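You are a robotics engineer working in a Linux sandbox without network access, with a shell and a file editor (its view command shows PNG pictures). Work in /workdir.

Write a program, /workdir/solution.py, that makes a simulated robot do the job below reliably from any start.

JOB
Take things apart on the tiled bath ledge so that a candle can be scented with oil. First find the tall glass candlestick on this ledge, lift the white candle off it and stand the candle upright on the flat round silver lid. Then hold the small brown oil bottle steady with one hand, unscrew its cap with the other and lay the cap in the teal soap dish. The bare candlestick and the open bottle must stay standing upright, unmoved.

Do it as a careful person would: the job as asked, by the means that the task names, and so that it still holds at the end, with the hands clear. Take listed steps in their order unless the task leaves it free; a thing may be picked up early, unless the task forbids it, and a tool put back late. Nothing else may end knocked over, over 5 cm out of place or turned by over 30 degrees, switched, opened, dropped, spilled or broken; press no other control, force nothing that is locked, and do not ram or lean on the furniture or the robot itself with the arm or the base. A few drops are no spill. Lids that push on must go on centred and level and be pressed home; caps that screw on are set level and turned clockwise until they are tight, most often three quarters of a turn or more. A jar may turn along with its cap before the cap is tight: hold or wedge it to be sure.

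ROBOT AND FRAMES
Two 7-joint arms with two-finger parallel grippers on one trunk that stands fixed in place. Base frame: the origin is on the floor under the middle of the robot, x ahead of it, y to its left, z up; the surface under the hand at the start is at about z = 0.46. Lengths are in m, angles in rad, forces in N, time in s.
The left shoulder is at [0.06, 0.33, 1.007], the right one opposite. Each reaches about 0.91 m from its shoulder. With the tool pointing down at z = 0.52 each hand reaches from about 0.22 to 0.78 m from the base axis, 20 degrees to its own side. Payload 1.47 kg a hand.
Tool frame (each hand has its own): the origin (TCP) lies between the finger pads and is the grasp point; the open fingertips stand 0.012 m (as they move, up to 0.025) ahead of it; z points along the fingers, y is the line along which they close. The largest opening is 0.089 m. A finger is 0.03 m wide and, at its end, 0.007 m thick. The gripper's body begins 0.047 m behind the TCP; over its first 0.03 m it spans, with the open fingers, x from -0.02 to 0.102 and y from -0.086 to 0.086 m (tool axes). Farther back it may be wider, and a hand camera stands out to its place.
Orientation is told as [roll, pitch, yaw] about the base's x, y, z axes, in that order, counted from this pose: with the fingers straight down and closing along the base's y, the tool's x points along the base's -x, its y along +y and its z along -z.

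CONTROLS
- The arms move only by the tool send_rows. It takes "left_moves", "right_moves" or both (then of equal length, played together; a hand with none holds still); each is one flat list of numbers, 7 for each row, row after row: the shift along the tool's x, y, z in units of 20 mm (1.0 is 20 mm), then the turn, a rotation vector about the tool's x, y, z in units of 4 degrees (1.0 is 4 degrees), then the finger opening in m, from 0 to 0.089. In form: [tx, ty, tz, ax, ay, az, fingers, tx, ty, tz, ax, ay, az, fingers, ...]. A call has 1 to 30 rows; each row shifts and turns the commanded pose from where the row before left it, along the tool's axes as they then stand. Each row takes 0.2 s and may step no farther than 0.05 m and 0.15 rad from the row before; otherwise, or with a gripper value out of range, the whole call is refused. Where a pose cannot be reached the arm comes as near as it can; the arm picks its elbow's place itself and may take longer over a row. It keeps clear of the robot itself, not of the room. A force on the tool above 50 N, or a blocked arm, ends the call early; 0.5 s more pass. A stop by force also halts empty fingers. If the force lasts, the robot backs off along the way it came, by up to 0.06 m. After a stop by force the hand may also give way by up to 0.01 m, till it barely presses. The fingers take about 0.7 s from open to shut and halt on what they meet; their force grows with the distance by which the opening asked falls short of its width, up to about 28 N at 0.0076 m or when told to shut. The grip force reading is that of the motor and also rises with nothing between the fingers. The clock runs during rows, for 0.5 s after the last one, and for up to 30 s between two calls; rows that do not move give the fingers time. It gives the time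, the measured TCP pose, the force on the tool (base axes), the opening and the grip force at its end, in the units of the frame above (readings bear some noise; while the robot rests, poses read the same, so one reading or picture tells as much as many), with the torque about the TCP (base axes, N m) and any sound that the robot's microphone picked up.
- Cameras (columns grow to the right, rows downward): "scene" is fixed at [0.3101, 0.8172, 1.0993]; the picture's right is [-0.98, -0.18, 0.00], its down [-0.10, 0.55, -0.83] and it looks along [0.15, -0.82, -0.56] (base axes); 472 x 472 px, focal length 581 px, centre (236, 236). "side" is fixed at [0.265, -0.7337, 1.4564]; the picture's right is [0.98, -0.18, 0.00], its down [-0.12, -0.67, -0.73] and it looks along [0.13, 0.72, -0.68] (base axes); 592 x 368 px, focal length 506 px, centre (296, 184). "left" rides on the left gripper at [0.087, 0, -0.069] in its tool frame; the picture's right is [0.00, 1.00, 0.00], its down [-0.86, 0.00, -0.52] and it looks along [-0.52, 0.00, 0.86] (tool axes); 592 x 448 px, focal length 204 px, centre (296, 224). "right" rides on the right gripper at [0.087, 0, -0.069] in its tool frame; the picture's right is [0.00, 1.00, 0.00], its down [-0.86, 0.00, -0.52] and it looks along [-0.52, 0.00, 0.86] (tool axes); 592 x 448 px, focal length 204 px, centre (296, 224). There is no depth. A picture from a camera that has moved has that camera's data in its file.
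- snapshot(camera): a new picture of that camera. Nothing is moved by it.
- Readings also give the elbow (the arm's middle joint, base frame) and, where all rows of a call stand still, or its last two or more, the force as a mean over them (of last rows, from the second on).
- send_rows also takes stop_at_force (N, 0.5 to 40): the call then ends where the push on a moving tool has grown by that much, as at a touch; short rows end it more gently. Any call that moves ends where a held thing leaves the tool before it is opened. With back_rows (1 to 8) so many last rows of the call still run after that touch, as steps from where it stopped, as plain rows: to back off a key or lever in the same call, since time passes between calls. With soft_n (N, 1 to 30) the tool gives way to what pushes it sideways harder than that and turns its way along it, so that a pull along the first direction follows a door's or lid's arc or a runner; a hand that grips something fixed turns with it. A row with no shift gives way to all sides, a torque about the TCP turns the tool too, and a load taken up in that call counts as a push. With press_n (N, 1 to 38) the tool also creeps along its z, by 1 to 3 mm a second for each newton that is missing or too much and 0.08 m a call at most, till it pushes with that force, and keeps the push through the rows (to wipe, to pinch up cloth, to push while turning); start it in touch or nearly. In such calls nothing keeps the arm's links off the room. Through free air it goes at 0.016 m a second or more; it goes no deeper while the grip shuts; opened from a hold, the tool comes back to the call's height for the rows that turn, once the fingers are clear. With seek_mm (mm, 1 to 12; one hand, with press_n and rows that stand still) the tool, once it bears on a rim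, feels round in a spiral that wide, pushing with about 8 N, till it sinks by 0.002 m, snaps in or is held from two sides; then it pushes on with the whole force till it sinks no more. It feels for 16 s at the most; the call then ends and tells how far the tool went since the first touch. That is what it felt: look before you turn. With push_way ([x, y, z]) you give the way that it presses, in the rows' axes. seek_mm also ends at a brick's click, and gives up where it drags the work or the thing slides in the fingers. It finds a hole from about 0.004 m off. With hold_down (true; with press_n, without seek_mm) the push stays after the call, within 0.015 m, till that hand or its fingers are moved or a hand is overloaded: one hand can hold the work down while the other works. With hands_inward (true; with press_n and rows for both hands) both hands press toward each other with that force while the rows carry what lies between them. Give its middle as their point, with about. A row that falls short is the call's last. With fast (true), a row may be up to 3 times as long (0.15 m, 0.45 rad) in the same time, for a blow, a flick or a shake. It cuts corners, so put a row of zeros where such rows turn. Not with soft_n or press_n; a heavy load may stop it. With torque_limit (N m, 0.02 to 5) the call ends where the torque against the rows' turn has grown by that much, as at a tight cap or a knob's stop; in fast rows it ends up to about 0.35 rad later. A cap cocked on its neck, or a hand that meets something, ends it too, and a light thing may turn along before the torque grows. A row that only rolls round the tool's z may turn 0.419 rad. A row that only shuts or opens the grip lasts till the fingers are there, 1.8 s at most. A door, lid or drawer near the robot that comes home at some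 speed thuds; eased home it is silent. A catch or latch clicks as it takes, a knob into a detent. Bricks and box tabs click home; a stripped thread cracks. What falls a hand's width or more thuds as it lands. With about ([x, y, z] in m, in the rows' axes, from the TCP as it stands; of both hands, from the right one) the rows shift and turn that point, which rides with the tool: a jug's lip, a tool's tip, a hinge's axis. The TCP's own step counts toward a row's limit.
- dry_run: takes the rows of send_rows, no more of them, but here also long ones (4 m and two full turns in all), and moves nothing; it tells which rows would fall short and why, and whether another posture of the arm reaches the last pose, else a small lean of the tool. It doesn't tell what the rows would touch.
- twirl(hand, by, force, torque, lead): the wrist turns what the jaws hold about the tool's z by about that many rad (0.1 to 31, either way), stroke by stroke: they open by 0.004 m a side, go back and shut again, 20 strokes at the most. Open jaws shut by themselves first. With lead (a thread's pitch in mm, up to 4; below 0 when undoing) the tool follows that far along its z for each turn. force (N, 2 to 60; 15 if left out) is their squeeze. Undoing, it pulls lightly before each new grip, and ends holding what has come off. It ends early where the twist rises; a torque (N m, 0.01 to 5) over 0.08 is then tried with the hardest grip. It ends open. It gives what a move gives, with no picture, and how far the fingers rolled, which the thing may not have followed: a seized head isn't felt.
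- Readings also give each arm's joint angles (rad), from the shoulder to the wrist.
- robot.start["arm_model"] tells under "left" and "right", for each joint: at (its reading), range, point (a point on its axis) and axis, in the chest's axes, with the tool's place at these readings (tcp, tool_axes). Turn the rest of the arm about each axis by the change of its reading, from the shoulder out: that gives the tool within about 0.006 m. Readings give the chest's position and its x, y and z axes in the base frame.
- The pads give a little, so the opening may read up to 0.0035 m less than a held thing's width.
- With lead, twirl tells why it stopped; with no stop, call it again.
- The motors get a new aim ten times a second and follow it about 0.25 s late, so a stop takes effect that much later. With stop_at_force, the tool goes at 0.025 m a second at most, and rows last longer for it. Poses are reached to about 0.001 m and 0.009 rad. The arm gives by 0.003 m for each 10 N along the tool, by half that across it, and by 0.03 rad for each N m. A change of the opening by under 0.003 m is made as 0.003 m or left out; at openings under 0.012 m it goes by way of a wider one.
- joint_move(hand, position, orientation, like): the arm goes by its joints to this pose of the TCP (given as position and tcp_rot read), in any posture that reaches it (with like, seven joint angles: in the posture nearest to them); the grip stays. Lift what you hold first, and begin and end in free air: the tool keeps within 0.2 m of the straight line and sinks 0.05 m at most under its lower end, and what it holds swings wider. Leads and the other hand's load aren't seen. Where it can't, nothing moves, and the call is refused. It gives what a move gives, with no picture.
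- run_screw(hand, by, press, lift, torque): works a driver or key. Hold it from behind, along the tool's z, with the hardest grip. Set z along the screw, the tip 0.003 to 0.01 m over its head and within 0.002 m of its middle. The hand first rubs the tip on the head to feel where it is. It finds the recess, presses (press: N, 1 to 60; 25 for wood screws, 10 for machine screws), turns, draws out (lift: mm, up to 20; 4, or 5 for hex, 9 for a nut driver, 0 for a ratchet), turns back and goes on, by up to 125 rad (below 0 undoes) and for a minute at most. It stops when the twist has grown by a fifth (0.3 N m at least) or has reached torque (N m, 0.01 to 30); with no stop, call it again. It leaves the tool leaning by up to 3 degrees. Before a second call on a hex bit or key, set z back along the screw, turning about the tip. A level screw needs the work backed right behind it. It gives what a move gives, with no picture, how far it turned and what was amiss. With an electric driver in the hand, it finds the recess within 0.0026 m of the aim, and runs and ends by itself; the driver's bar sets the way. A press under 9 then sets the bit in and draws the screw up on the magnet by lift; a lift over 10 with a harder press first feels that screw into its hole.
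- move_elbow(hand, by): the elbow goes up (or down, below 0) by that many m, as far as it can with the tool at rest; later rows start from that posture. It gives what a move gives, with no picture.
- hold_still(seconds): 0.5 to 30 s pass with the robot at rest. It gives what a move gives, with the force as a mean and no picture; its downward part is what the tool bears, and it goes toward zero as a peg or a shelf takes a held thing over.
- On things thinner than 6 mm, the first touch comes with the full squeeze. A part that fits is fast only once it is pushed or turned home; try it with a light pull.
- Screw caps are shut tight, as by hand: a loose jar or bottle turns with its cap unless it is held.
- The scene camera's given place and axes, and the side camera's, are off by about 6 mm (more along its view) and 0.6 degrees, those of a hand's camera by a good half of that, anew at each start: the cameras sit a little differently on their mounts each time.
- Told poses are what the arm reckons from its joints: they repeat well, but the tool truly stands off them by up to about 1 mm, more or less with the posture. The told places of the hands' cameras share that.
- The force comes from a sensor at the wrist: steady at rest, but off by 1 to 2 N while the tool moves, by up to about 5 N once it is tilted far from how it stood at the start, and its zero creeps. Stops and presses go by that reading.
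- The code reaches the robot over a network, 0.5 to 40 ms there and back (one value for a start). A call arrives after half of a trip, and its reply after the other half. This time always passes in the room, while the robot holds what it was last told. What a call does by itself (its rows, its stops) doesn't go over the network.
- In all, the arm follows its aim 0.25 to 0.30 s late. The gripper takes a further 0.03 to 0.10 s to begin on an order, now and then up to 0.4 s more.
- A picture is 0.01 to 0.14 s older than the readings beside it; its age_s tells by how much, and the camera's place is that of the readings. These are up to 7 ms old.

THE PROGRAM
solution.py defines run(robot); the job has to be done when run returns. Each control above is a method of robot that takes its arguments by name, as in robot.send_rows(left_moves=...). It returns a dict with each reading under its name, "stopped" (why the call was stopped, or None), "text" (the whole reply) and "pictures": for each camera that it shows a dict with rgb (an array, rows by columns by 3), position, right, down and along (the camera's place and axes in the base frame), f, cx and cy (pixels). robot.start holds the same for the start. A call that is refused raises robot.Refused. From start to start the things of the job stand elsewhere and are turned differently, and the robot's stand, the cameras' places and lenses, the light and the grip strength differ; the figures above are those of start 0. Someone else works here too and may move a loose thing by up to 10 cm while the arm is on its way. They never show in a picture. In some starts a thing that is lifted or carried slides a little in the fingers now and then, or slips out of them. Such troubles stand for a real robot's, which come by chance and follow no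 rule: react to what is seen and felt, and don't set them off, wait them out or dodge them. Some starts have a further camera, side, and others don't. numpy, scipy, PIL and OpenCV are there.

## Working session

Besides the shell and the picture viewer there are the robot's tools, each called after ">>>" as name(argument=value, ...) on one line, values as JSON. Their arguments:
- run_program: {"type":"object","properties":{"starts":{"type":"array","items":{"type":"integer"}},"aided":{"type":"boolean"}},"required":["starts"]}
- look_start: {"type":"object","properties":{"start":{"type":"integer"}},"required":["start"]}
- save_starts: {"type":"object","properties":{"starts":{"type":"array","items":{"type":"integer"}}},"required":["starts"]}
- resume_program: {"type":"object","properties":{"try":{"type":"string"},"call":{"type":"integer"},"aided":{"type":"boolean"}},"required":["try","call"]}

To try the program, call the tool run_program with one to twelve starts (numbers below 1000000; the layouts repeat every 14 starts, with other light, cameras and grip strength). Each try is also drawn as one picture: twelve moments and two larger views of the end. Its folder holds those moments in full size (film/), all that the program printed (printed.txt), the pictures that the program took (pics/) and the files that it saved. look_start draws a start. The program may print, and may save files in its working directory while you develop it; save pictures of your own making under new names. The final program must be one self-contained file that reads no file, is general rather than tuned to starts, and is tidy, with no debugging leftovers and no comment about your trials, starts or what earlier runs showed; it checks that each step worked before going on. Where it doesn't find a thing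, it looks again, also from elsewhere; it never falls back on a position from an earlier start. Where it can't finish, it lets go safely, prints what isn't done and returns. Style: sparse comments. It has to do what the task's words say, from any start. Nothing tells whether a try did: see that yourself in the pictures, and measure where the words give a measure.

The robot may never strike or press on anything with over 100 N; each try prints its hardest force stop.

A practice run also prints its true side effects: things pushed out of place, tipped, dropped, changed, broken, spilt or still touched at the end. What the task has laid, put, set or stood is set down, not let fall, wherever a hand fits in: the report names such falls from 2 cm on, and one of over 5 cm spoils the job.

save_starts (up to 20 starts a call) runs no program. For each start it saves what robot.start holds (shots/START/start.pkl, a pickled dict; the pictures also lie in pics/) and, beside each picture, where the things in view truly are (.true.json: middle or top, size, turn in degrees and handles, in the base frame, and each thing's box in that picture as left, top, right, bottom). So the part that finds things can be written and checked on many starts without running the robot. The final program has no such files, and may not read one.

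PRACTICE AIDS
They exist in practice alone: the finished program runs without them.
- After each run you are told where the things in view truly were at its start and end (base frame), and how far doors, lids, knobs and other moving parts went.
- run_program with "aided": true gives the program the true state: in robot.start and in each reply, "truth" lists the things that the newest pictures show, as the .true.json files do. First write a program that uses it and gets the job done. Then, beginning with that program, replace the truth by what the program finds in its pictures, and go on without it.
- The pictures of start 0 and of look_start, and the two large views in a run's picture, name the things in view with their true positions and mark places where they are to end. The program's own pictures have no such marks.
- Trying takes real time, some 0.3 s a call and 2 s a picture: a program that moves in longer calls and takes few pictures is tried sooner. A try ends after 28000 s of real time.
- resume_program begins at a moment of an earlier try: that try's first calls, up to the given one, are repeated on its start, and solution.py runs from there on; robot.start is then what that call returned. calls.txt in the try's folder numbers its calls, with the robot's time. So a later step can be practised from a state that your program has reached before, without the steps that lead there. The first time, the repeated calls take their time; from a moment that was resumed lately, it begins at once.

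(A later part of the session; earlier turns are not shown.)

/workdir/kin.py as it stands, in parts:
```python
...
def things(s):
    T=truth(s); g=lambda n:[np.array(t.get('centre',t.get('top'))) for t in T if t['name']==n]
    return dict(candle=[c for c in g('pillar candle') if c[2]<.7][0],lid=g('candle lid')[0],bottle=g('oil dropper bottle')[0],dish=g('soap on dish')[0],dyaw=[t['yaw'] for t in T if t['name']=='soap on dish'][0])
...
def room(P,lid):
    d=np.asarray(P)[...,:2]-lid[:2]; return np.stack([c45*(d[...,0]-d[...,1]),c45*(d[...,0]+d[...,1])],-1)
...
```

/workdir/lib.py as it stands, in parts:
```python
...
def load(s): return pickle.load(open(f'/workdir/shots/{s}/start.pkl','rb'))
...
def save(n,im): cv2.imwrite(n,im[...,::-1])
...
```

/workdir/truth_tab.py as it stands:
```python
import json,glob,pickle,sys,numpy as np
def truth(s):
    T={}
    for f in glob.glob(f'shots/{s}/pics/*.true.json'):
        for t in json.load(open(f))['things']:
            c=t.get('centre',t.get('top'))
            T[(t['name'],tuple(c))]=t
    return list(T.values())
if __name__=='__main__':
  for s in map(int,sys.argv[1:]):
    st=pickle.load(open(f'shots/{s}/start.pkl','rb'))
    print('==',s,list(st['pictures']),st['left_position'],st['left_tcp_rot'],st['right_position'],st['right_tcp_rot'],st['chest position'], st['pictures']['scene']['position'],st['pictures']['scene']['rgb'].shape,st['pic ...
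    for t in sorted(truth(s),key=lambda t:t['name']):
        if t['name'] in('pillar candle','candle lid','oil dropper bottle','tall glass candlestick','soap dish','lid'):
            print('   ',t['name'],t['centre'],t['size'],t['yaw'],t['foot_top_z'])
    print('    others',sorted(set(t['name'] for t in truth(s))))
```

```bash
cd /workdir; mkdir -p src; cat > src/a_head.py <<'E'
"""Stand the candle on the silver lid, unscrew the oil bottle and lay its cap in the soap dish.

The left hand looks, carries and unscrews; the right hand holds the bottle.
"""
from itertools import combinations, product

import cv2
import numpy as np
from scipy.optimize import least_squares
from scipy.signal import fftconvolve
from scipy.spatial.transform import Rotation

LEDGE = 0.46
VANITY_TOP, VANITY_SLAB, VANITY_INSET = 0.80, 0.025, 0.012
STICK_TOP, STICK_R = LEDGE + 0.175, 0.043
CANDLE_R, CANDLE_H = 0.0275, 0.055
LID_TOP, LID_R = LEDGE + 0.012, 0.05
BOTTLE_R = 0.016
CAP_TOP, CAP_R, CAP_H = LEDGE + 0.083, 0.012, 0.018
DISH_FLOOR, DISH_RIM, DISH_HALF = LEDGE + 0.008, LEDGE + 0.024, (0.0625, 0.045)
WORK_AREA = (0.30, 0.95, -0.32, 0.58)
OPEN = 0.089
UP = np.array([0.0, 0.0, 1.0])
HOME = np.diag([-1.0, 1.0, -1.0])


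class Trouble(Exception):
    """A step did not work."""


def norm(v):
    return np.linalg.norm(v, axis=-1)


def apart(a, b):
    return norm(np.asarray(a)[..., :2] - np.asarray(b)[..., :2])


def at_height(p, z):
    return np.array([p[0], p[1], z])


def heading(azimuth):
    return np.array([np.cos(np.radians(azimuth)), np.sin(np.radians(azimuth)), 0.0])


def aim(azimuth, dip):
    """Tool axes that point `dip` degrees below level, jaws level, camera on the upper side."""
    c, s = np.cos(np.radians(dip)), np.sin(np.radians(dip))
    x, z = s * heading(azimuth) + c * UP, c * heading(azimuth) - s * UP
    return np.stack([x, np.cross(z, x), z], axis=1)


def block(x0, x1, y0, y1, z0, z1, step=0.012):
    spans = [np.linspace(a, b, int(np.ceil(abs(b - a) / step)) + 1) for a, b in ((x0, x1), (y0, y1), (z0, z1))]
    return np.stack(np.meshgrid(*spans), -1).reshape(-1, 3)


def hand_parts(width):
    """The hand's parts as clouds of points in tool axes."""
    widths = [0, 0.034, 0.07, OPEN]
    tip = np.interp(width, widths, [0.025, 0.025, 0.019, 0.012])
    ky = np.interp(width, widths, [0.055, 0.069, 0.082, 0.087])
    kz = np.interp(width, widths, [-0.044, -0.048, -0.060, -0.070])
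    y = width / 2
    side = [block(-0.016, 0.016, y, y + 0.008, tip - 0.04, tip),
            block(-0.015, 0.015, y, y + 0.017, tip - 0.055, tip - 0.008),
            block(-0.008, 0.008, y + 0.01, ky, kz - 0.012, kz + 0.01),
            block(-0.008, 0.008, y + 0.01, (ky + y + 0.02) / 2, kz, kz + 0.025)]
    return side + [p * [1, -1, 1] for p in side] + [
        block(-0.022, 0.030, -0.051, 0.051, -0.090, -0.047),
        block(-0.035, 0.037, -0.047, 0.047, -0.155, -0.090, 0.02),
        block(-0.056, -0.033, -0.018, 0.018, -0.120, -0.083),
        block(-0.035, 0.035, -0.035, 0.045, -0.290, -0.155, 0.035),
        block(0.030, 0.080, -0.008, 0.008, -0.125, -0.085),
        block(0.076, 0.108, -0.014, 0.014, -0.102, -0.068)]


E
cat > src/b_see.py <<'E'
# ---------------------------------------------------------------- seeing

class View:
    """A hand camera's picture, with the hand itself masked out."""

    def __init__(self, picture, width, mount):
        self.rgb = np.asarray(picture["rgb"], np.float32)
        self.f = picture["f"]
        self.centre = np.array([picture["cx"], picture["cy"]]) - 0.5
        self.told_place = np.array(picture["position"], float)
        self.told_axes = np.array([picture[k] for k in ("right", "down", "along")], float).T
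        self.remount(mount)
        hand = np.zeros(self.rgb.shape[:2], np.uint8)
        lens_axes = np.array([[0, 1, 0], [-0.856, 0, -0.517], [-0.517, 0, 0.856]]).T
        for part in hand_parts(width)[:9]:
            d = (part - [0.087, 0, -0.069]) @ lens_axes
            d = d[d[:, 2] > 0.02]
            cv2.fillConvexPoly(hand, cv2.convexHull((d[:, :2] / d[:, 2:] * self.f + self.centre).astype(np.int32)), 1)
        self.free = 1 - cv2.dilate(hand, np.ones((25, 25), np.uint8))

    def remount(self, mount):
        self.place = self.told_place + self.told_axes @ mount[:3]
        self.axes = self.told_axes @ Rotation.from_rotvec(mount[3:]).as_matrix()

    def pixels(self, points):
        d = (points - self.place) @ self.axes
        return d[..., :2] / np.maximum(d[..., 2:], 1e-3) * self.f + self.centre

    def on_level(self, pixels, z):
        rays = np.concatenate([(pixels - self.centre) / self.f, np.ones_like(pixels[..., :1])], -1) @ self.axes.T
        return self.place + rays * (z - self.place[2]) / rays[..., 2:]

    def sample(self, points):
        """Colours at a 2-d array of points, and which of them are in sight."""
        uv = np.clip(self.pixels(points), -9, 9999).astype(np.float32)
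        return (cv2.remap(self.rgb, uv, None, cv2.INTER_LINEAR, borderMode=cv2.BORDER_REPLICATE),
                cv2.remap(self.free, uv, None, cv2.INTER_NEAREST) > 0)

    def pixel_size(self, point):
        return norm(point - self.place) / self.f


def level_grid(area, z, step):
    x, y = np.meshgrid(np.arange(area[0], area[1], step), np.arange(area[2], area[3], step), indexing="ij")
    return np.stack([x, y, np.full_like(x, z)], -1)


def around(p, reach):
    return p[0] - reach, p[0] + reach, p[1] - reach, p[1] + reach


def blur(image, sigma):
    return cv2.GaussianBlur(image.astype(np.float32), (0, 0), sigma)


def tones(rgb):
    """Log brightness and warmth."""
    g = np.log(rgb + 12)
    return np.stack([g.mean(-1), 1.5 * (g[..., 0] - g[..., 2])], -1)


def match_tiles(a, b, half, reach):
    """Pairs of grid places where two flattened pictures show the same patch of tile."""
    (texture_a, tile_a), (texture_b, tile_b) = a, b
    edge = half + reach
    for i, j in product(*(range(edge, n - edge - 1, 12) for n in texture_a.shape)):
        if not (tile_a[i, j] and tile_b[i, j]):
            continue
        c = cv2.matchTemplate(texture_b[i - edge:i + edge + 1, j - edge:j + edge + 1],
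                              texture_a[i - half:i + half + 1, j - half:j + half + 1], cv2.TM_CCOEFF_NORMED)
        p, q = np.unravel_index(c.argmax(), c.shape)
        if c[p, q] < 0.55 or min(p, q) == 0 or max(p, q) == 2 * reach:
            continue
        c = c[p - 1:p + 2, q - 1:q + 2]
        slope = np.array([c[2, 1] - c[0, 1], c[1, 2] - c[1, 0]]) / 2
        twist = (c[2, 2] + c[0, 0] - c[2, 0] - c[0, 2]) / 4
        bend = -np.array([[c[2, 1] + c[0, 1] - 2 * c[1, 1], twist], [twist, c[1, 2] + c[1, 0] - 2 * c[1, 1]]])
        if np.linalg.eigvalsh(bend)[0] > 0.015:
            yield (i, j), np.array([i + p - reach, j + q - reach]) + np.linalg.solve(bend, slope)


def calibrate(views):
    """How the camera sits on its mount: the shift and turn that make the tiles agree between views."""
    step, half = 0.002, 12
    grid = level_grid(WORK_AREA, LEDGE, step)
    flat = []
    for view in views:
        rgb, seen = view.sample(grid)
        grey = tones(rgb)[..., 0]
        tile = seen & (rgb[..., 0] > rgb[..., 1]) & (rgb[..., 2] < 0.84 * rgb[..., 0])
        flat.append((blur(grey, 1.2) - blur(grey, 5), cv2.blur(tile.astype(np.float32), (2 * half + 7,) * 2) > 0.97))
    pairs = []
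    for i, j in combinations(range(len(views)), 2):
        found = np.array(list(match_tiles(flat[i], flat[j], half, 13)))
        if len(found):
            points = grid[0, 0] + np.pad(found * step, ((0, 0), (0, 0), (0, 1)))
            pairs.append((views[i], views[i].pixels(points[:, 0]), views[j], views[j].pixels(points[:, 1])))
    mount, spread = np.zeros(6), np.array([0.004] * 3 + [0.007] * 3)

    def misfit(m, scale):
        for view in views:
            view.remount(m)
        gaps = np.concatenate([a.on_level(ua, LEDGE) - b.on_level(ub, LEDGE) for a, ua, b, ub in pairs])
        gaps = gaps[:, :2].ravel() / scale
        return np.concatenate([np.sign(gaps) * np.sqrt(np.log1p(gaps ** 2)), 2 * m / spread])

    if sum(len(p[1]) for p in pairs) >= 40:
        for scale in (0.004, 0.0012):
            mount = least_squares(misfit, mount, x_scale=spread, args=(scale,)).x
    for view in views:
        view.remount(mount)
    return mount


def rim_scores(view, grid, radius, step):
    """For each grid place, how well the picture shows a level circle about it (nan where hidden)."""
    rgb, seen = view.sample(grid)
    sigma = max(1.0, 0.6 * view.pixel_size(grid.mean((0, 1))) / step)
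    gx, gy = np.gradient(blur(tones(rgb), sigma), axis=(0, 1))
    edge = ((gx + 1j * gy) ** 2).sum(-1)
    edge = seen * edge / (np.abs(edge) + (0.035 / sigma) ** 2)
    n = int(radius / step) + 4
    offset = np.add.outer(np.arange(-n, n + 1), 1j * np.arange(-n, n + 1))
    ring = np.exp(-0.5 * (np.abs(offset) - radius / step) ** 2)
    ring /= ring.sum()
    share = fftconvolve(seen.astype(float), ring, "same")
    score = fftconvolve(edge, ring * np.exp(-2j * np.angle(offset)), "same").real
    return np.where(share > 0.7, score / np.maximum(share, 0.7), np.nan)


def fit_rim(view, centre, radius):
    """Centre of the level circle near `centre`, and the share of its rim that shows as an edge."""
    angles = np.linspace(0, 360, 60, endpoint=False)
    rays = np.array([heading(a) for a in angles])
    pixel = view.pixel_size(centre)
    band = max(0.0025, 1.8 * pixel)
    radii = radius + np.linspace(-1.5, 1.5, 37) * band
    share = 0.0
    for _ in range(3):
        rgb, seen = view.sample(centre + rays[:, None] * radii[:, None])
        profile = cv2.GaussianBlur(tones(rgb), (0, 0), sigmaX=max(1.0, 8 * pixel / band), sigmaY=0.5)
        slope = norm(np.gradient(profile, radii, axis=1))[:, 5:-5] * pixel
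        best = slope.argmax(1)
        sharp = seen[:, 18] & (best > 0) & (best < slope.shape[1] - 1) & (slope.max(1) > 0.02)
        if sharp.sum() < 18:
            return centre, 0.0
        points = (centre + rays * radii[5 + best][:, None])[sharp]
        slack = max(0.0004, 0.4 * pixel)
        fit = least_squares(lambda c: np.append(apart(points, c) - c[2], c[2] - radius),
                            [centre[0], centre[1], radius], loss="cauchy", f_scale=slack).x
        centre = at_height(fit, centre[2])
        share = (np.abs(apart(points, fit) - fit[2]) < 2.5 * slack).sum() / max(seen[:, 18].sum(), 42)
        share *= abs(fit[2] - radius) < max(0.002, 0.07 * radius, pixel)
    return centre, share


def colour_at(view, centre, inner, outer):
    """Colours on a level ring or disc."""
    rays = np.array([heading(a) for a in range(0, 360, 15)])
    rgb, seen = view.sample(centre + rays[:, None] * np.linspace(inner, outer, 6)[:, None])
    return rgb[seen] if seen.any() else rgb.reshape(-1, 3)


def is_plain(view, centre, radius, darkest):
    """Whether a disc is of one smooth, nearly colourless tone."""
    rgb = colour_at(view, centre, 0.3 * radius, 0.8 * radius)
    middle = np.median(rgb, 0)
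    return middle.max() > darkest and np.ptp(middle) < 0.33 * middle.max() and middle[0] > 0.8 * middle[1]


def looks_like_candle(view, centre):
    return is_plain(view, centre, CANDLE_R, 100)


def looks_like_lid(view, centre):
    return is_plain(view, centre, LID_R, 50)


def looks_like_cap(view, centre):
    body = colour_at(view, centre - UP * CAP_H / 2, 0.3 * CAP_R, CAP_R).sum(1)
    ground = colour_at(view, centre - UP * CAP_H / 2, 2.0 * CAP_R, 3.5 * CAP_R).sum(1)
    return np.percentile(body, 25) < 0.62 * np.percentile(ground, 75)


def find_disc(views, z, radius, looks_right, area=WORK_AREA, need=2):
    """Middle of a round top face at height z that `need` views agree on, or None."""
    step = min(0.002, radius / 10)
    grid = level_grid(area, z, step)
    scores = np.array([rim_scores(view, grid, radius, step) for view in views])
    count = np.isfinite(scores).sum(0)
    score = np.where(count >= need, np.nansum(scores, 0) / (count + 0.3), 0)
    for _ in range(6):
        i, j = np.unravel_index(score.argmax(), score.shape)
        if score[i, j] < 0.25:
            break
        score[apart(grid, grid[i, j]) < 0.6 * radius] = 0
        able = [view for view, s in zip(views, scores[:, i, j]) if s > 0.25]
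        fits = [(view,) + fit_rim(view, grid[i, j], radius) for view in able]
        fits = [(c, (share / view.pixel_size(c)) ** 2) for view, c, share in fits
                if share > 0.5 and looks_right(view, c)]
        if len(fits) >= max(need, 0.5 * count[i, j]):
            return np.average([c for c, _ in fits], axis=0, weights=[w for _, w in fits])
    return None


def teal(rgb):
    return (rgb[..., 0] < 0.62 * rgb[..., 1]) & (rgb[..., 2] > 0.75 * rgb[..., 1]) & (rgb[..., 1] > 30)


def find_dish(views):
    """Middle of the teal dish and the azimuth of its long side, or None."""
    step = 0.002
    grid = level_grid(WORK_AREA, DISH_RIM - 0.004, step)
    found = []
    for view in views:
        rgb, seen = view.sample(grid)
        mask = cv2.morphologyEx((teal(rgb) & seen).astype(np.uint8), cv2.MORPH_CLOSE, np.ones((5, 5), np.uint8))
        for outline in cv2.findContours(mask, cv2.RETR_EXTERNAL, cv2.CHAIN_APPROX_NONE)[0]:
            corners = cv2.boxPoints(cv2.minAreaRect(outline))[:, ::-1] * step + grid[0, 0, :2]
            short, long = sorted((corners[1] - corners[0], corners[2] - corners[1]), key=norm)
            misfit = abs(norm(long) - 2 * DISH_HALF[0]) + abs(norm(short) - 2 * DISH_HALF[1])
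            if misfit < 0.035:
                found.append((misfit, *corners.mean(0), np.degrees(np.arctan2(long[1], long[0]))))
    if not found:
        return None
    _, x, y, azimuth = min(found)
    return np.array([x, y, DISH_FLOOR]), azimuth


def find_vanity(views):
    """Corner of the bright vanity top beside the ledge and the directions of its two edges, or None."""
    step, length = 0.002, 70
    middle = np.array([0.58, -0.14, VANITY_TOP])
    square = level_grid(around((0, 0), 0.34), 0, step)

    def best_corner(azimuth):
        axes = np.array([heading(azimuth), heading(azimuth + 90), UP])
        grid = middle + square @ axes
        rises = []
        for view in views:
            rgb, seen = view.sample(grid)
            grey = blur(np.log(rgb.min(-1) + 12), 1.3)
            rises.append(np.where(seen, np.gradient(grey), np.nan))
        rises = np.array(rises)
        agreed = np.where(np.isfinite(rises).sum(0) >= 2, np.nan_to_num(rises, nan=9).min(0), 0)
        agreed = np.maximum(agreed, 0) / (np.abs(agreed) + 0.03)
        one = fftconvolve(agreed[0], np.ones((1, length)) / length)[:, length - 1:]
        other = fftconvolve(agreed[1], np.ones((length, 1)) / length)[length - 1:]
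        score = np.sqrt(np.maximum(one * other, 0))
        i, j = np.unravel_index(score.argmax(), score.shape)
        return score[i, j], azimuth, grid[i, j], axes[:2]

    rough = max((best_corner(a) for a in range(-180, -88, 3)), key=lambda c: c[0])
    score, _, corner, edges = max((best_corner(rough[1] + a) for a in np.arange(-2, 2.1, 0.5)), key=lambda c: c[0])
    return (corner, edges) if score > 0.25 else None


E
cat > t_see.py <<'E'
import sys,time,pickle,glob,re
import kin
exec(open('src/a_head.py').read()+open('src/b_see.py').read())
for f in sys.argv[1:]:
    s=int(re.search(r'start(\d+)',f).group(1))%14; t=kin.things(s); lid=t['lid']
    L=[d for d in pickle.load(open(f+'/log.pkl','rb')) if d['cam']=='left'][:5]
    V=[View(d['pic'],d['left_gripper_width'],np.zeros(6)) for d in L]
    t0=time.time(); m=calibrate(V); t1=time.time()
    e=lambda a,b:None if a is None else np.round((a-b)[:2]*1e3,1).tolist()
    c=find_disc(V,STICK_TOP+CANDLE_H,CANDLE_R,looks_like_candle); l=find_disc(V,LID_TOP,LID_R,looks_like_lid); b=find_disc(V,CAP_TOP,CAP_R,looks_like_cap); t2=time.time()
    d=find_dish(V); v=find_vanity(V); t3=time.time()
    print(f,np.round(m[:3]*1e3,1),np.round(np.degrees(m[3:]),2),'candle',e(c,t['candle']),'lid',e(l,lid),'cap',e(b,t['bottle']),'dish',d and (e(d[0],t['dish']),round((d[1]-t['dyaw']+90)%180-90)),'van',v and (kin.room(v[0],lid).round(3).tolist(),round(np.degrees(np.arctan2(v[1][0,1],v[1][0,0])),1)),'t %.1f %.1f %.1f'%(t1-t0,t2-t1,t3-t2))
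E
python3 t_see.py runs/008_start*
python3 - <<'E'
from lib import *
exec(open('src/a_head.py').read()+open('src/b_see.py').read())
ims=[]
for s in(12,13):
    for d in pickle.load(open(f'runs/008_start{s}/log.pkl','rb')):
        v=View(d['pic'],.089,np.zeros(6)); im=d['pic']['rgb'].copy(); im[(v.free-cv2.erode(v.free,np.ones((3,3))))>0]=(255,0,0); ims.append(cv2.resize(im,(395,299),interpolation=cv2.INTER_AREA))
save('o.png',np.vstack([np.hstack(ims[:5]),np.hstack(ims[5:])]))
E
```

```text
runs/008_start12 [-0.4 -3.   3.2] [-0.25 -0.14  0.04] candle [2.8, -2.2] lid [-1.4, -0.3] cap [-0.7, -0.4] dish ([-0.7, 2.2], 0) van ([0.113, -0.305], np.float64(-135.0)) t 0.2 0.8 2.0
runs/008_start13 [ 0.8 -0.2 -3.7] [ 0.18 -0.19 -0.36] candle [-1.7, -0.1] lid [-0.9, 0.9] cap [0.1, 0.1] dish ([0.1, 1.2], -1) van ([0.113, -0.305], np.float64(-135.0)) t 0.2 0.7 2.1
runs/008_start2 [ 1.8  0.1 -2.6] [ 0.19  0.13 -0.07] candle [1.4, -2.4] lid [-1.8, -0.2] cap [-0.7, 0.1] dish ([-1.1, 0.6], 0) van ([0.113, -0.305], np.float64(-135.0)) t 0.2 0.7 2.1
runs/008_start9 [-2.3 -1.8  2.7] [-0.02 -0.26  0.15] candle [0.4, -0.4] lid [-1.4, 1.2] cap [-1.0, 0.3] dish ([-0.3, 1.2], -1) van ([0.112, -0.302], np.float64(-136.0)) t 0.2 0.7 2.1
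```

View /workdir/o.png

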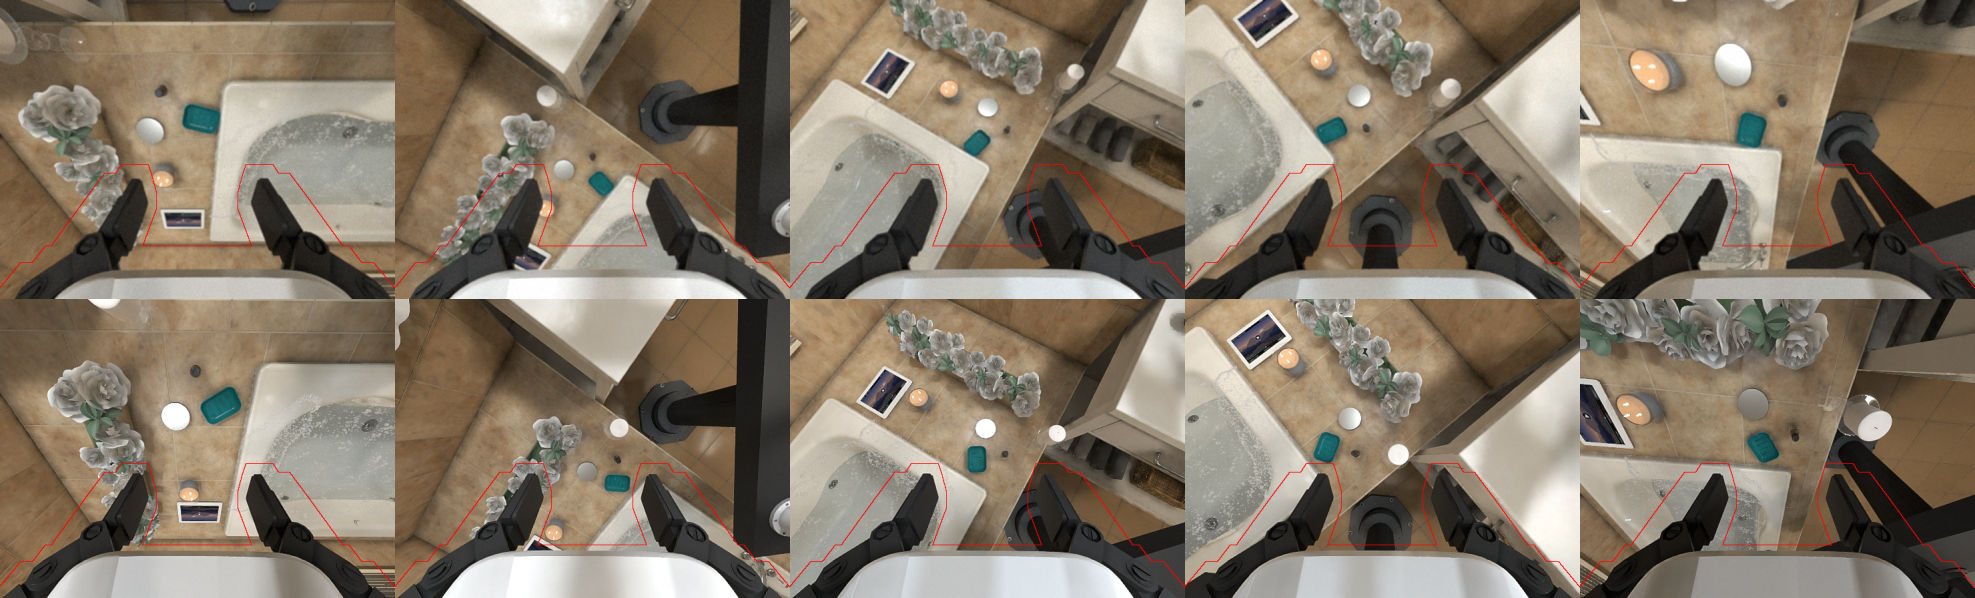

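```bash
cd /workdir; ls; ls runs; cat src/a_head.py; cat src/b_see.py
```

```text
cal.py
dev
e1.py
e2.py
e3.py
kin.py
lib.py
m_left.png
m_right.png
m_scene.png
o.png
pics
runs
shots
solution.py
src
start0
t_see.py
truth_tab.py
002_start0
003_start0
004_start6
005_start5
005_start6
006_start7
007_start7
008_start12
008_start13
008_start2
008_start9
"""Stand the candle on the silver lid, unscrew the oil bottle and lay its cap in the soap dish.

The left hand looks, carries and unscrews; the right hand holds the bottle.
"""
from itertools import combinations, product

import cv2
import numpy as np
from scipy.optimize import least_squares
from scipy.signal import fftconvolve
from scipy.spatial.transform import Rotation

LEDGE = 0.46
VANITY_TOP, VANITY_SLAB, VANITY_INSET = 0.80, 0.025, 0.012
STICK_TOP, STICK_R = LEDGE + 0.175, 0.043
CANDLE_R, CANDLE_H = 0.0275, 0.055
LID_TOP, LID_R = LEDGE + 0.012, 0.05
BOTTLE_R = 0.016
CAP_TOP, CAP_R, CAP_H = LEDGE + 0.083, 0.012, 0.018
DISH_FLOOR, DISH_RIM, DISH_HALF = LEDGE + 0.008, LEDGE + 0.024, (0.0625, 0.045)
WORK_AREA = (0.30, 0.95, -0.32, 0.58)
OPEN = 0.089
UP = np.array([0.0, 0.0, 1.0])
HOME = np.diag([-1.0, 1.0, -1.0])


class Trouble(Exception):
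    """A step did not work."""


def norm(v):
    return np.linalg.norm(v, axis=-1)


def apart(a, b):
    return norm(np.asarray(a)[..., :2] - np.asarray(b)[..., :2])


def at_height(p, z):
    return np.array([p[0], p[1], z])


def heading(azimuth):
    return np.array([np.cos(np.radians(azimuth)), np.sin(np.radians(azimuth)), 0.0])


def aim(azimuth, dip):
    """Tool axes that point `dip` degrees below level, jaws level, camera on the upper side."""
    c, s = np.cos(np.radians(dip)), np.sin(np.radians(dip))
    x, z = s * heading(azimuth) + c * UP, c * heading(azimuth) - s * UP
    return np.stack([x, np.cross(z, x), z], axis=1)


def block(x0, x1, y0, y1, z0, z1, step=0.012):
    spans = [np.linspace(a, b, int(np.ceil(abs(b - a) / step)) + 1) for a, b in ((x0, x1), (y0, y1), (z0, z1))]
    return np.stack(np.meshgrid(*spans), -1).reshape(-1, 3)


def hand_parts(width):
    """The hand's parts as clouds of points in tool axes."""
    widths = [0, 0.034, 0.07, OPEN]
    tip = np.interp(width, widths, [0.025, 0.025, 0.019, 0.012])
    ky = np.interp(width, widths, [0.055, 0.069, 0.082, 0.087])
    kz = np.interp(width, widths, [-0.044, -0.048, -0.060, -0.070])
    y = width / 2
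    side = [block(-0.016, 0.016, y, y + 0.008, tip - 0.04, tip),
            block(-0.015, 0.015, y, y + 0.017, tip - 0.055, tip - 0.008),
            block(-0.008, 0.008, y + 0.01, ky, kz - 0.012, kz + 0.01),
            block(-0.008, 0.008, y + 0.01, (ky + y + 0.02) / 2, kz, kz + 0.025)]
    return side + [p * [1, -1, 1] for p in side] + [
        block(-0.022, 0.030, -0.051, 0.051, -0.090, -0.047),
        block(-0.035, 0.037, -0.047, 0.047, -0.155, -0.090, 0.02),
        block(-0.056, -0.033, -0.018, 0.018, -0.120, -0.083),
        block(-0.035, 0.035, -0.035, 0.045, -0.290, -0.155, 0.035),
        block(0.030, 0.080, -0.008, 0.008, -0.125, -0.085),
        block(0.076, 0.108, -0.014, 0.014, -0.102, -0.068)]


# ---------------------------------------------------------------- seeing

class View:
    """A hand camera's picture, with the hand itself masked out."""

    def __init__(self, picture, width, mount):
        self.rgb = np.asarray(picture["rgb"], np.float32)
        self.f = picture["f"]
        self.centre = np.array([picture["cx"], picture["cy"]]) - 0.5
        self.told_place = np.array(picture["position"], float)
        self.told_axes = np.array([picture[k] for k in ("right", "down", "along")], float).T
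        self.remount(mount)
        hand = np.zeros(self.rgb.shape[:2], np.uint8)
        lens_axes = np.array([[0, 1, 0], [-0.856, 0, -0.517], [-0.517, 0, 0.856]]).T
        for part in hand_parts(width)[:9]:
            d = (part - [0.087, 0, -0.069]) @ lens_axes
            d = d[d[:, 2] > 0.02]
            cv2.fillConvexPoly(hand, cv2.convexHull((d[:, :2] / d[:, 2:] * self.f + self.centre).astype(np.int32)), 1)
        self.free = 1 - cv2.dilate(hand, np.ones((25, 25), np.uint8))

    def remount(self, mount):
        self.place = self.told_place + self.told_axes @ mount[:3]
        self.axes = self.told_axes @ Rotation.from_rotvec(mount[3:]).as_matrix()

    def pixels(self, points):
        d = (points - self.place) @ self.axes
        return d[..., :2] / np.maximum(d[..., 2:], 1e-3) * self.f + self.centre

    def on_level(self, pixels, z):
        rays = np.concatenate([(pixels - self.centre) / self.f, np.ones_like(pixels[..., :1])], -1) @ self.axes.T
        return self.place + rays * (z - self.place[2]) / rays[..., 2:]

    def sample(self, points):
        """Colours at a 2-d array of points, and which of them are in sight."""
        uv = np.clip(self.pixels(points), -9, 9999).astype(np.float32)
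        return (cv2.remap(self.rgb, uv, None, cv2.INTER_LINEAR, borderMode=cv2.BORDER_REPLICATE),
                cv2.remap(self.free, uv, None, cv2.INTER_NEAREST) > 0)

    def pixel_size(self, point):
        return norm(point - self.place) / self.f


def level_grid(area, z, step):
    x, y = np.meshgrid(np.arange(area[0], area[1], step), np.arange(area[2], area[3], step), indexing="ij")
    return np.stack([x, y, np.full_like(x, z)], -1)


def around(p, reach):
    return p[0] - reach, p[0] + reach, p[1] - reach, p[1] + reach


def blur(image, sigma):
    return cv2.GaussianBlur(image.astype(np.float32), (0, 0), sigma)


def tones(rgb):
    """Log brightness and warmth."""
    g = np.log(rgb + 12)
    return np.stack([g.mean(-1), 1.5 * (g[..., 0] - g[..., 2])], -1)


def match_tiles(a, b, half, reach):
    """Pairs of grid places where two flattened pictures show the same patch of tile."""
    (texture_a, tile_a), (texture_b, tile_b) = a, b
    edge = half + reach
    for i, j in product(*(range(edge, n - edge - 1, 12) for n in texture_a.shape)):
        if not (tile_a[i, j] and tile_b[i, j]):
            continue
        c = cv2.matchTemplate(texture_b[i - edge:i + edge + 1, j - edge:j + edge + 1],
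                              texture_a[i - half:i + half + 1, j - half:j + half + 1], cv2.TM_CCOEFF_NORMED)
        p, q = np.unravel_index(c.argmax(), c.shape)
        if c[p, q] < 0.55 or min(p, q) == 0 or max(p, q) == 2 * reach:
            continue
        c = c[p - 1:p + 2, q - 1:q + 2]
        slope = np.array([c[2, 1] - c[0, 1], c[1, 2] - c[1, 0]]) / 2
        twist = (c[2, 2] + c[0, 0] - c[2, 0] - c[0, 2]) / 4
        bend = -np.array([[c[2, 1] + c[0, 1] - 2 * c[1, 1], twist], [twist, c[1, 2] + c[1, 0] - 2 * c[1, 1]]])
        if np.linalg.eigvalsh(bend)[0] > 0.015:
            yield (i, j), np.array([i + p - reach, j + q - reach]) + np.linalg.solve(bend, slope)


def calibrate(views):
    """How the camera sits on its mount: the shift and turn that make the tiles agree between views."""
    step, half = 0.002, 12
    grid = level_grid(WORK_AREA, LEDGE, step)
    flat = []
    for view in views:
        rgb, seen = view.sample(grid)
        grey = tones(rgb)[..., 0]
        tile = seen & (rgb[..., 0] > rgb[..., 1]) & (rgb[..., 2] < 0.84 * rgb[..., 0])
        flat.append((blur(grey, 1.2) - blur(grey, 5), cv2.blur(tile.astype(np.float32), (2 * half + 7,) * 2) > 0.97))
    pairs = []
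    for i, j in combinations(range(len(views)), 2):
        found = np.array(list(match_tiles(flat[i], flat[j], half, 13)))
        if len(found):
            points = grid[0, 0] + np.pad(found * step, ((0, 0), (0, 0), (0, 1)))
            pairs.append((views[i], views[i].pixels(points[:, 0]), views[j], views[j].pixels(points[:, 1])))
    mount, spread = np.zeros(6), np.array([0.004] * 3 + [0.007] * 3)

    def misfit(m, scale):
        for view in views:
            view.remount(m)
        gaps = np.concatenate([a.on_level(ua, LEDGE) - b.on_level(ub, LEDGE) for a, ua, b, ub in pairs])
        gaps = gaps[:, :2].ravel() / scale
        return np.concatenate([np.sign(gaps) * np.sqrt(np.log1p(gaps ** 2)), 2 * m / spread])

    if sum(len(p[1]) for p in pairs) >= 40:
        for scale in (0.004, 0.0012):
            mount = least_squares(misfit, mount, x_scale=spread, args=(scale,)).x
    for view in views:
        view.remount(mount)
    return mount


def rim_scores(view, grid, radius, step):
    """For each grid place, how well the picture shows a level circle about it (nan where hidden)."""
    rgb, seen = view.sample(grid)
    sigma = max(1.0, 0.6 * view.pixel_size(grid.mean((0, 1))) / step)
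    gx, gy = np.gradient(blur(tones(rgb), sigma), axis=(0, 1))
    edge = ((gx + 1j * gy) ** 2).sum(-1)
    edge = seen * edge / (np.abs(edge) + (0.035 / sigma) ** 2)
    n = int(radius / step) + 4
    offset = np.add.outer(np.arange(-n, n + 1), 1j * np.arange(-n, n + 1))
    ring = np.exp(-0.5 * (np.abs(offset) - radius / step) ** 2)
    ring /= ring.sum()
    share = fftconvolve(seen.astype(float), ring, "same")
    score = fftconvolve(edge, ring * np.exp(-2j * np.angle(offset)), "same").real
    return np.where(share > 0.7, score / np.maximum(share, 0.7), np.nan)


def fit_rim(view, centre, radius):
    """Centre of the level circle near `centre`, and the share of its rim that shows as an edge."""
    angles = np.linspace(0, 360, 60, endpoint=False)
    rays = np.array([heading(a) for a in angles])
    pixel = view.pixel_size(centre)
    band = max(0.0025, 1.8 * pixel)
    radii = radius + np.linspace(-1.5, 1.5, 37) * band
    share = 0.0
    for _ in range(3):
        rgb, seen = view.sample(centre + rays[:, None] * radii[:, None])
        profile = cv2.GaussianBlur(tones(rgb), (0, 0), sigmaX=max(1.0, 8 * pixel / band), sigmaY=0.5)
        slope = norm(np.gradient(profile, radii, axis=1))[:, 5:-5] * pixel
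        best = slope.argmax(1)
        sharp = seen[:, 18] & (best > 0) & (best < slope.shape[1] - 1) & (slope.max(1) > 0.02)
        if sharp.sum() < 18:
            return centre, 0.0
        points = (centre + rays * radii[5 + best][:, None])[sharp]
        slack = max(0.0004, 0.4 * pixel)
        fit = least_squares(lambda c: np.append(apart(points, c) - c[2], c[2] - radius),
                            [centre[0], centre[1], radius], loss="cauchy", f_scale=slack).x
        centre = at_height(fit, centre[2])
        share = (np.abs(apart(points, fit) - fit[2]) < 2.5 * slack).sum() / max(seen[:, 18].sum(), 42)
        share *= abs(fit[2] - radius) < max(0.002, 0.07 * radius, pixel)
    return centre, share


def colour_at(view, centre, inner, outer):
    """Colours on a level ring or disc."""
    rays = np.array([heading(a) for a in range(0, 360, 15)])
    rgb, seen = view.sample(centre + rays[:, None] * np.linspace(inner, outer, 6)[:, None])
    return rgb[seen] if seen.any() else rgb.reshape(-1, 3)


def is_plain(view, centre, radius, darkest):
    """Whether a disc is of one smooth, nearly colourless tone."""
    rgb = colour_at(view, centre, 0.3 * radius, 0.8 * radius)
    middle = np.median(rgb, 0)
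    return middle.max() > darkest and np.ptp(middle) < 0.33 * middle.max() and middle[0] > 0.8 * middle[1]


def looks_like_candle(view, centre):
    return is_plain(view, centre, CANDLE_R, 100)


def looks_like_lid(view, centre):
    return is_plain(view, centre, LID_R, 50)


def looks_like_cap(view, centre):
    body = colour_at(view, centre - UP * CAP_H / 2, 0.3 * CAP_R, CAP_R).sum(1)
    ground = colour_at(view, centre - UP * CAP_H / 2, 2.0 * CAP_R, 3.5 * CAP_R).sum(1)
    return np.percentile(body, 25) < 0.62 * np.percentile(ground, 75)


def find_disc(views, z, radius, looks_right, area=WORK_AREA, need=2):
    """Middle of a round top face at height z that `need` views agree on, or None."""
    step = min(0.002, radius / 10)
    grid = level_grid(area, z, step)
    scores = np.array([rim_scores(view, grid, radius, step) for view in views])
    count = np.isfinite(scores).sum(0)
    score = np.where(count >= need, np.nansum(scores, 0) / (count + 0.3), 0)
    for _ in range(6):
        i, j = np.unravel_index(score.argmax(), score.shape)
        if score[i, j] < 0.25:
            break
        score[apart(grid, grid[i, j]) < 0.6 * radius] = 0
        able = [view for view, s in zip(views, scores[:, i, j]) if s > 0.25]
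        fits = [(view,) + fit_rim(view, grid[i, j], radius) for view in able]
        fits = [(c, (share / view.pixel_size(c)) ** 2) for view, c, share in fits
                if share > 0.5 and looks_right(view, c)]
        if len(fits) >= max(need, 0.5 * count[i, j]):
            return np.average([c for c, _ in fits], axis=0, weights=[w for _, w in fits])
    return None


def teal(rgb):
    return (rgb[..., 0] < 0.62 * rgb[..., 1]) & (rgb[..., 2] > 0.75 * rgb[..., 1]) & (rgb[..., 1] > 30)


def find_dish(views):
    """Middle of the teal dish and the azimuth of its long side, or None."""
    step = 0.002
    grid = level_grid(WORK_AREA, DISH_RIM - 0.004, step)
    found = []
    for view in views:
        rgb, seen = view.sample(grid)
        mask = cv2.morphologyEx((teal(rgb) & seen).astype(np.uint8), cv2.MORPH_CLOSE, np.ones((5, 5), np.uint8))
        for outline in cv2.findContours(mask, cv2.RETR_EXTERNAL, cv2.CHAIN_APPROX_NONE)[0]:
            corners = cv2.boxPoints(cv2.minAreaRect(outline))[:, ::-1] * step + grid[0, 0, :2]
            short, long = sorted((corners[1] - corners[0], corners[2] - corners[1]), key=norm)
            misfit = abs(norm(long) - 2 * DISH_HALF[0]) + abs(norm(short) - 2 * DISH_HALF[1])
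            if misfit < 0.035:
                found.append((misfit, *corners.mean(0), np.degrees(np.arctan2(long[1], long[0]))))
    if not found:
        return None
    _, x, y, azimuth = min(found)
    return np.array([x, y, DISH_FLOOR]), azimuth


def find_vanity(views):
    """Corner of the bright vanity top beside the ledge and the directions of its two edges, or None."""
    step, length = 0.002, 70
    middle = np.array([0.58, -0.14, VANITY_TOP])
    square = level_grid(around((0, 0), 0.34), 0, step)

    def best_corner(azimuth):
        axes = np.array([heading(azimuth), heading(azimuth + 90), UP])
        grid = middle + square @ axes
        rises = []
        for view in views:
            rgb, seen = view.sample(grid)
            grey = blur(np.log(rgb.min(-1) + 12), 1.3)
            rises.append(np.where(seen, np.gradient(grey), np.nan))
        rises = np.array(rises)
        agreed = np.where(np.isfinite(rises).sum(0) >= 2, np.nan_to_num(rises, nan=9).min(0), 0)
        agreed = np.maximum(agreed, 0) / (np.abs(agreed) + 0.03)
        one = fftconvolve(agreed[0], np.ones((1, length)) / length)[:, length - 1:]
        other = fftconvolve(agreed[1], np.ones((length, 1)) / length)[length - 1:]
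        score = np.sqrt(np.maximum(one * other, 0))
        i, j = np.unravel_index(score.argmax(), score.shape)
        return score[i, j], azimuth, grid[i, j], axes[:2]

    rough = max((best_corner(a) for a in range(-180, -88, 3)), key=lambda c: c[0])
    score, _, corner, edges = max((best_corner(rough[1] + a) for a in np.arange(-2, 2.1, 0.5)), key=lambda c: c[0])
    return (corner, edges) if score > 0.25 else None
```

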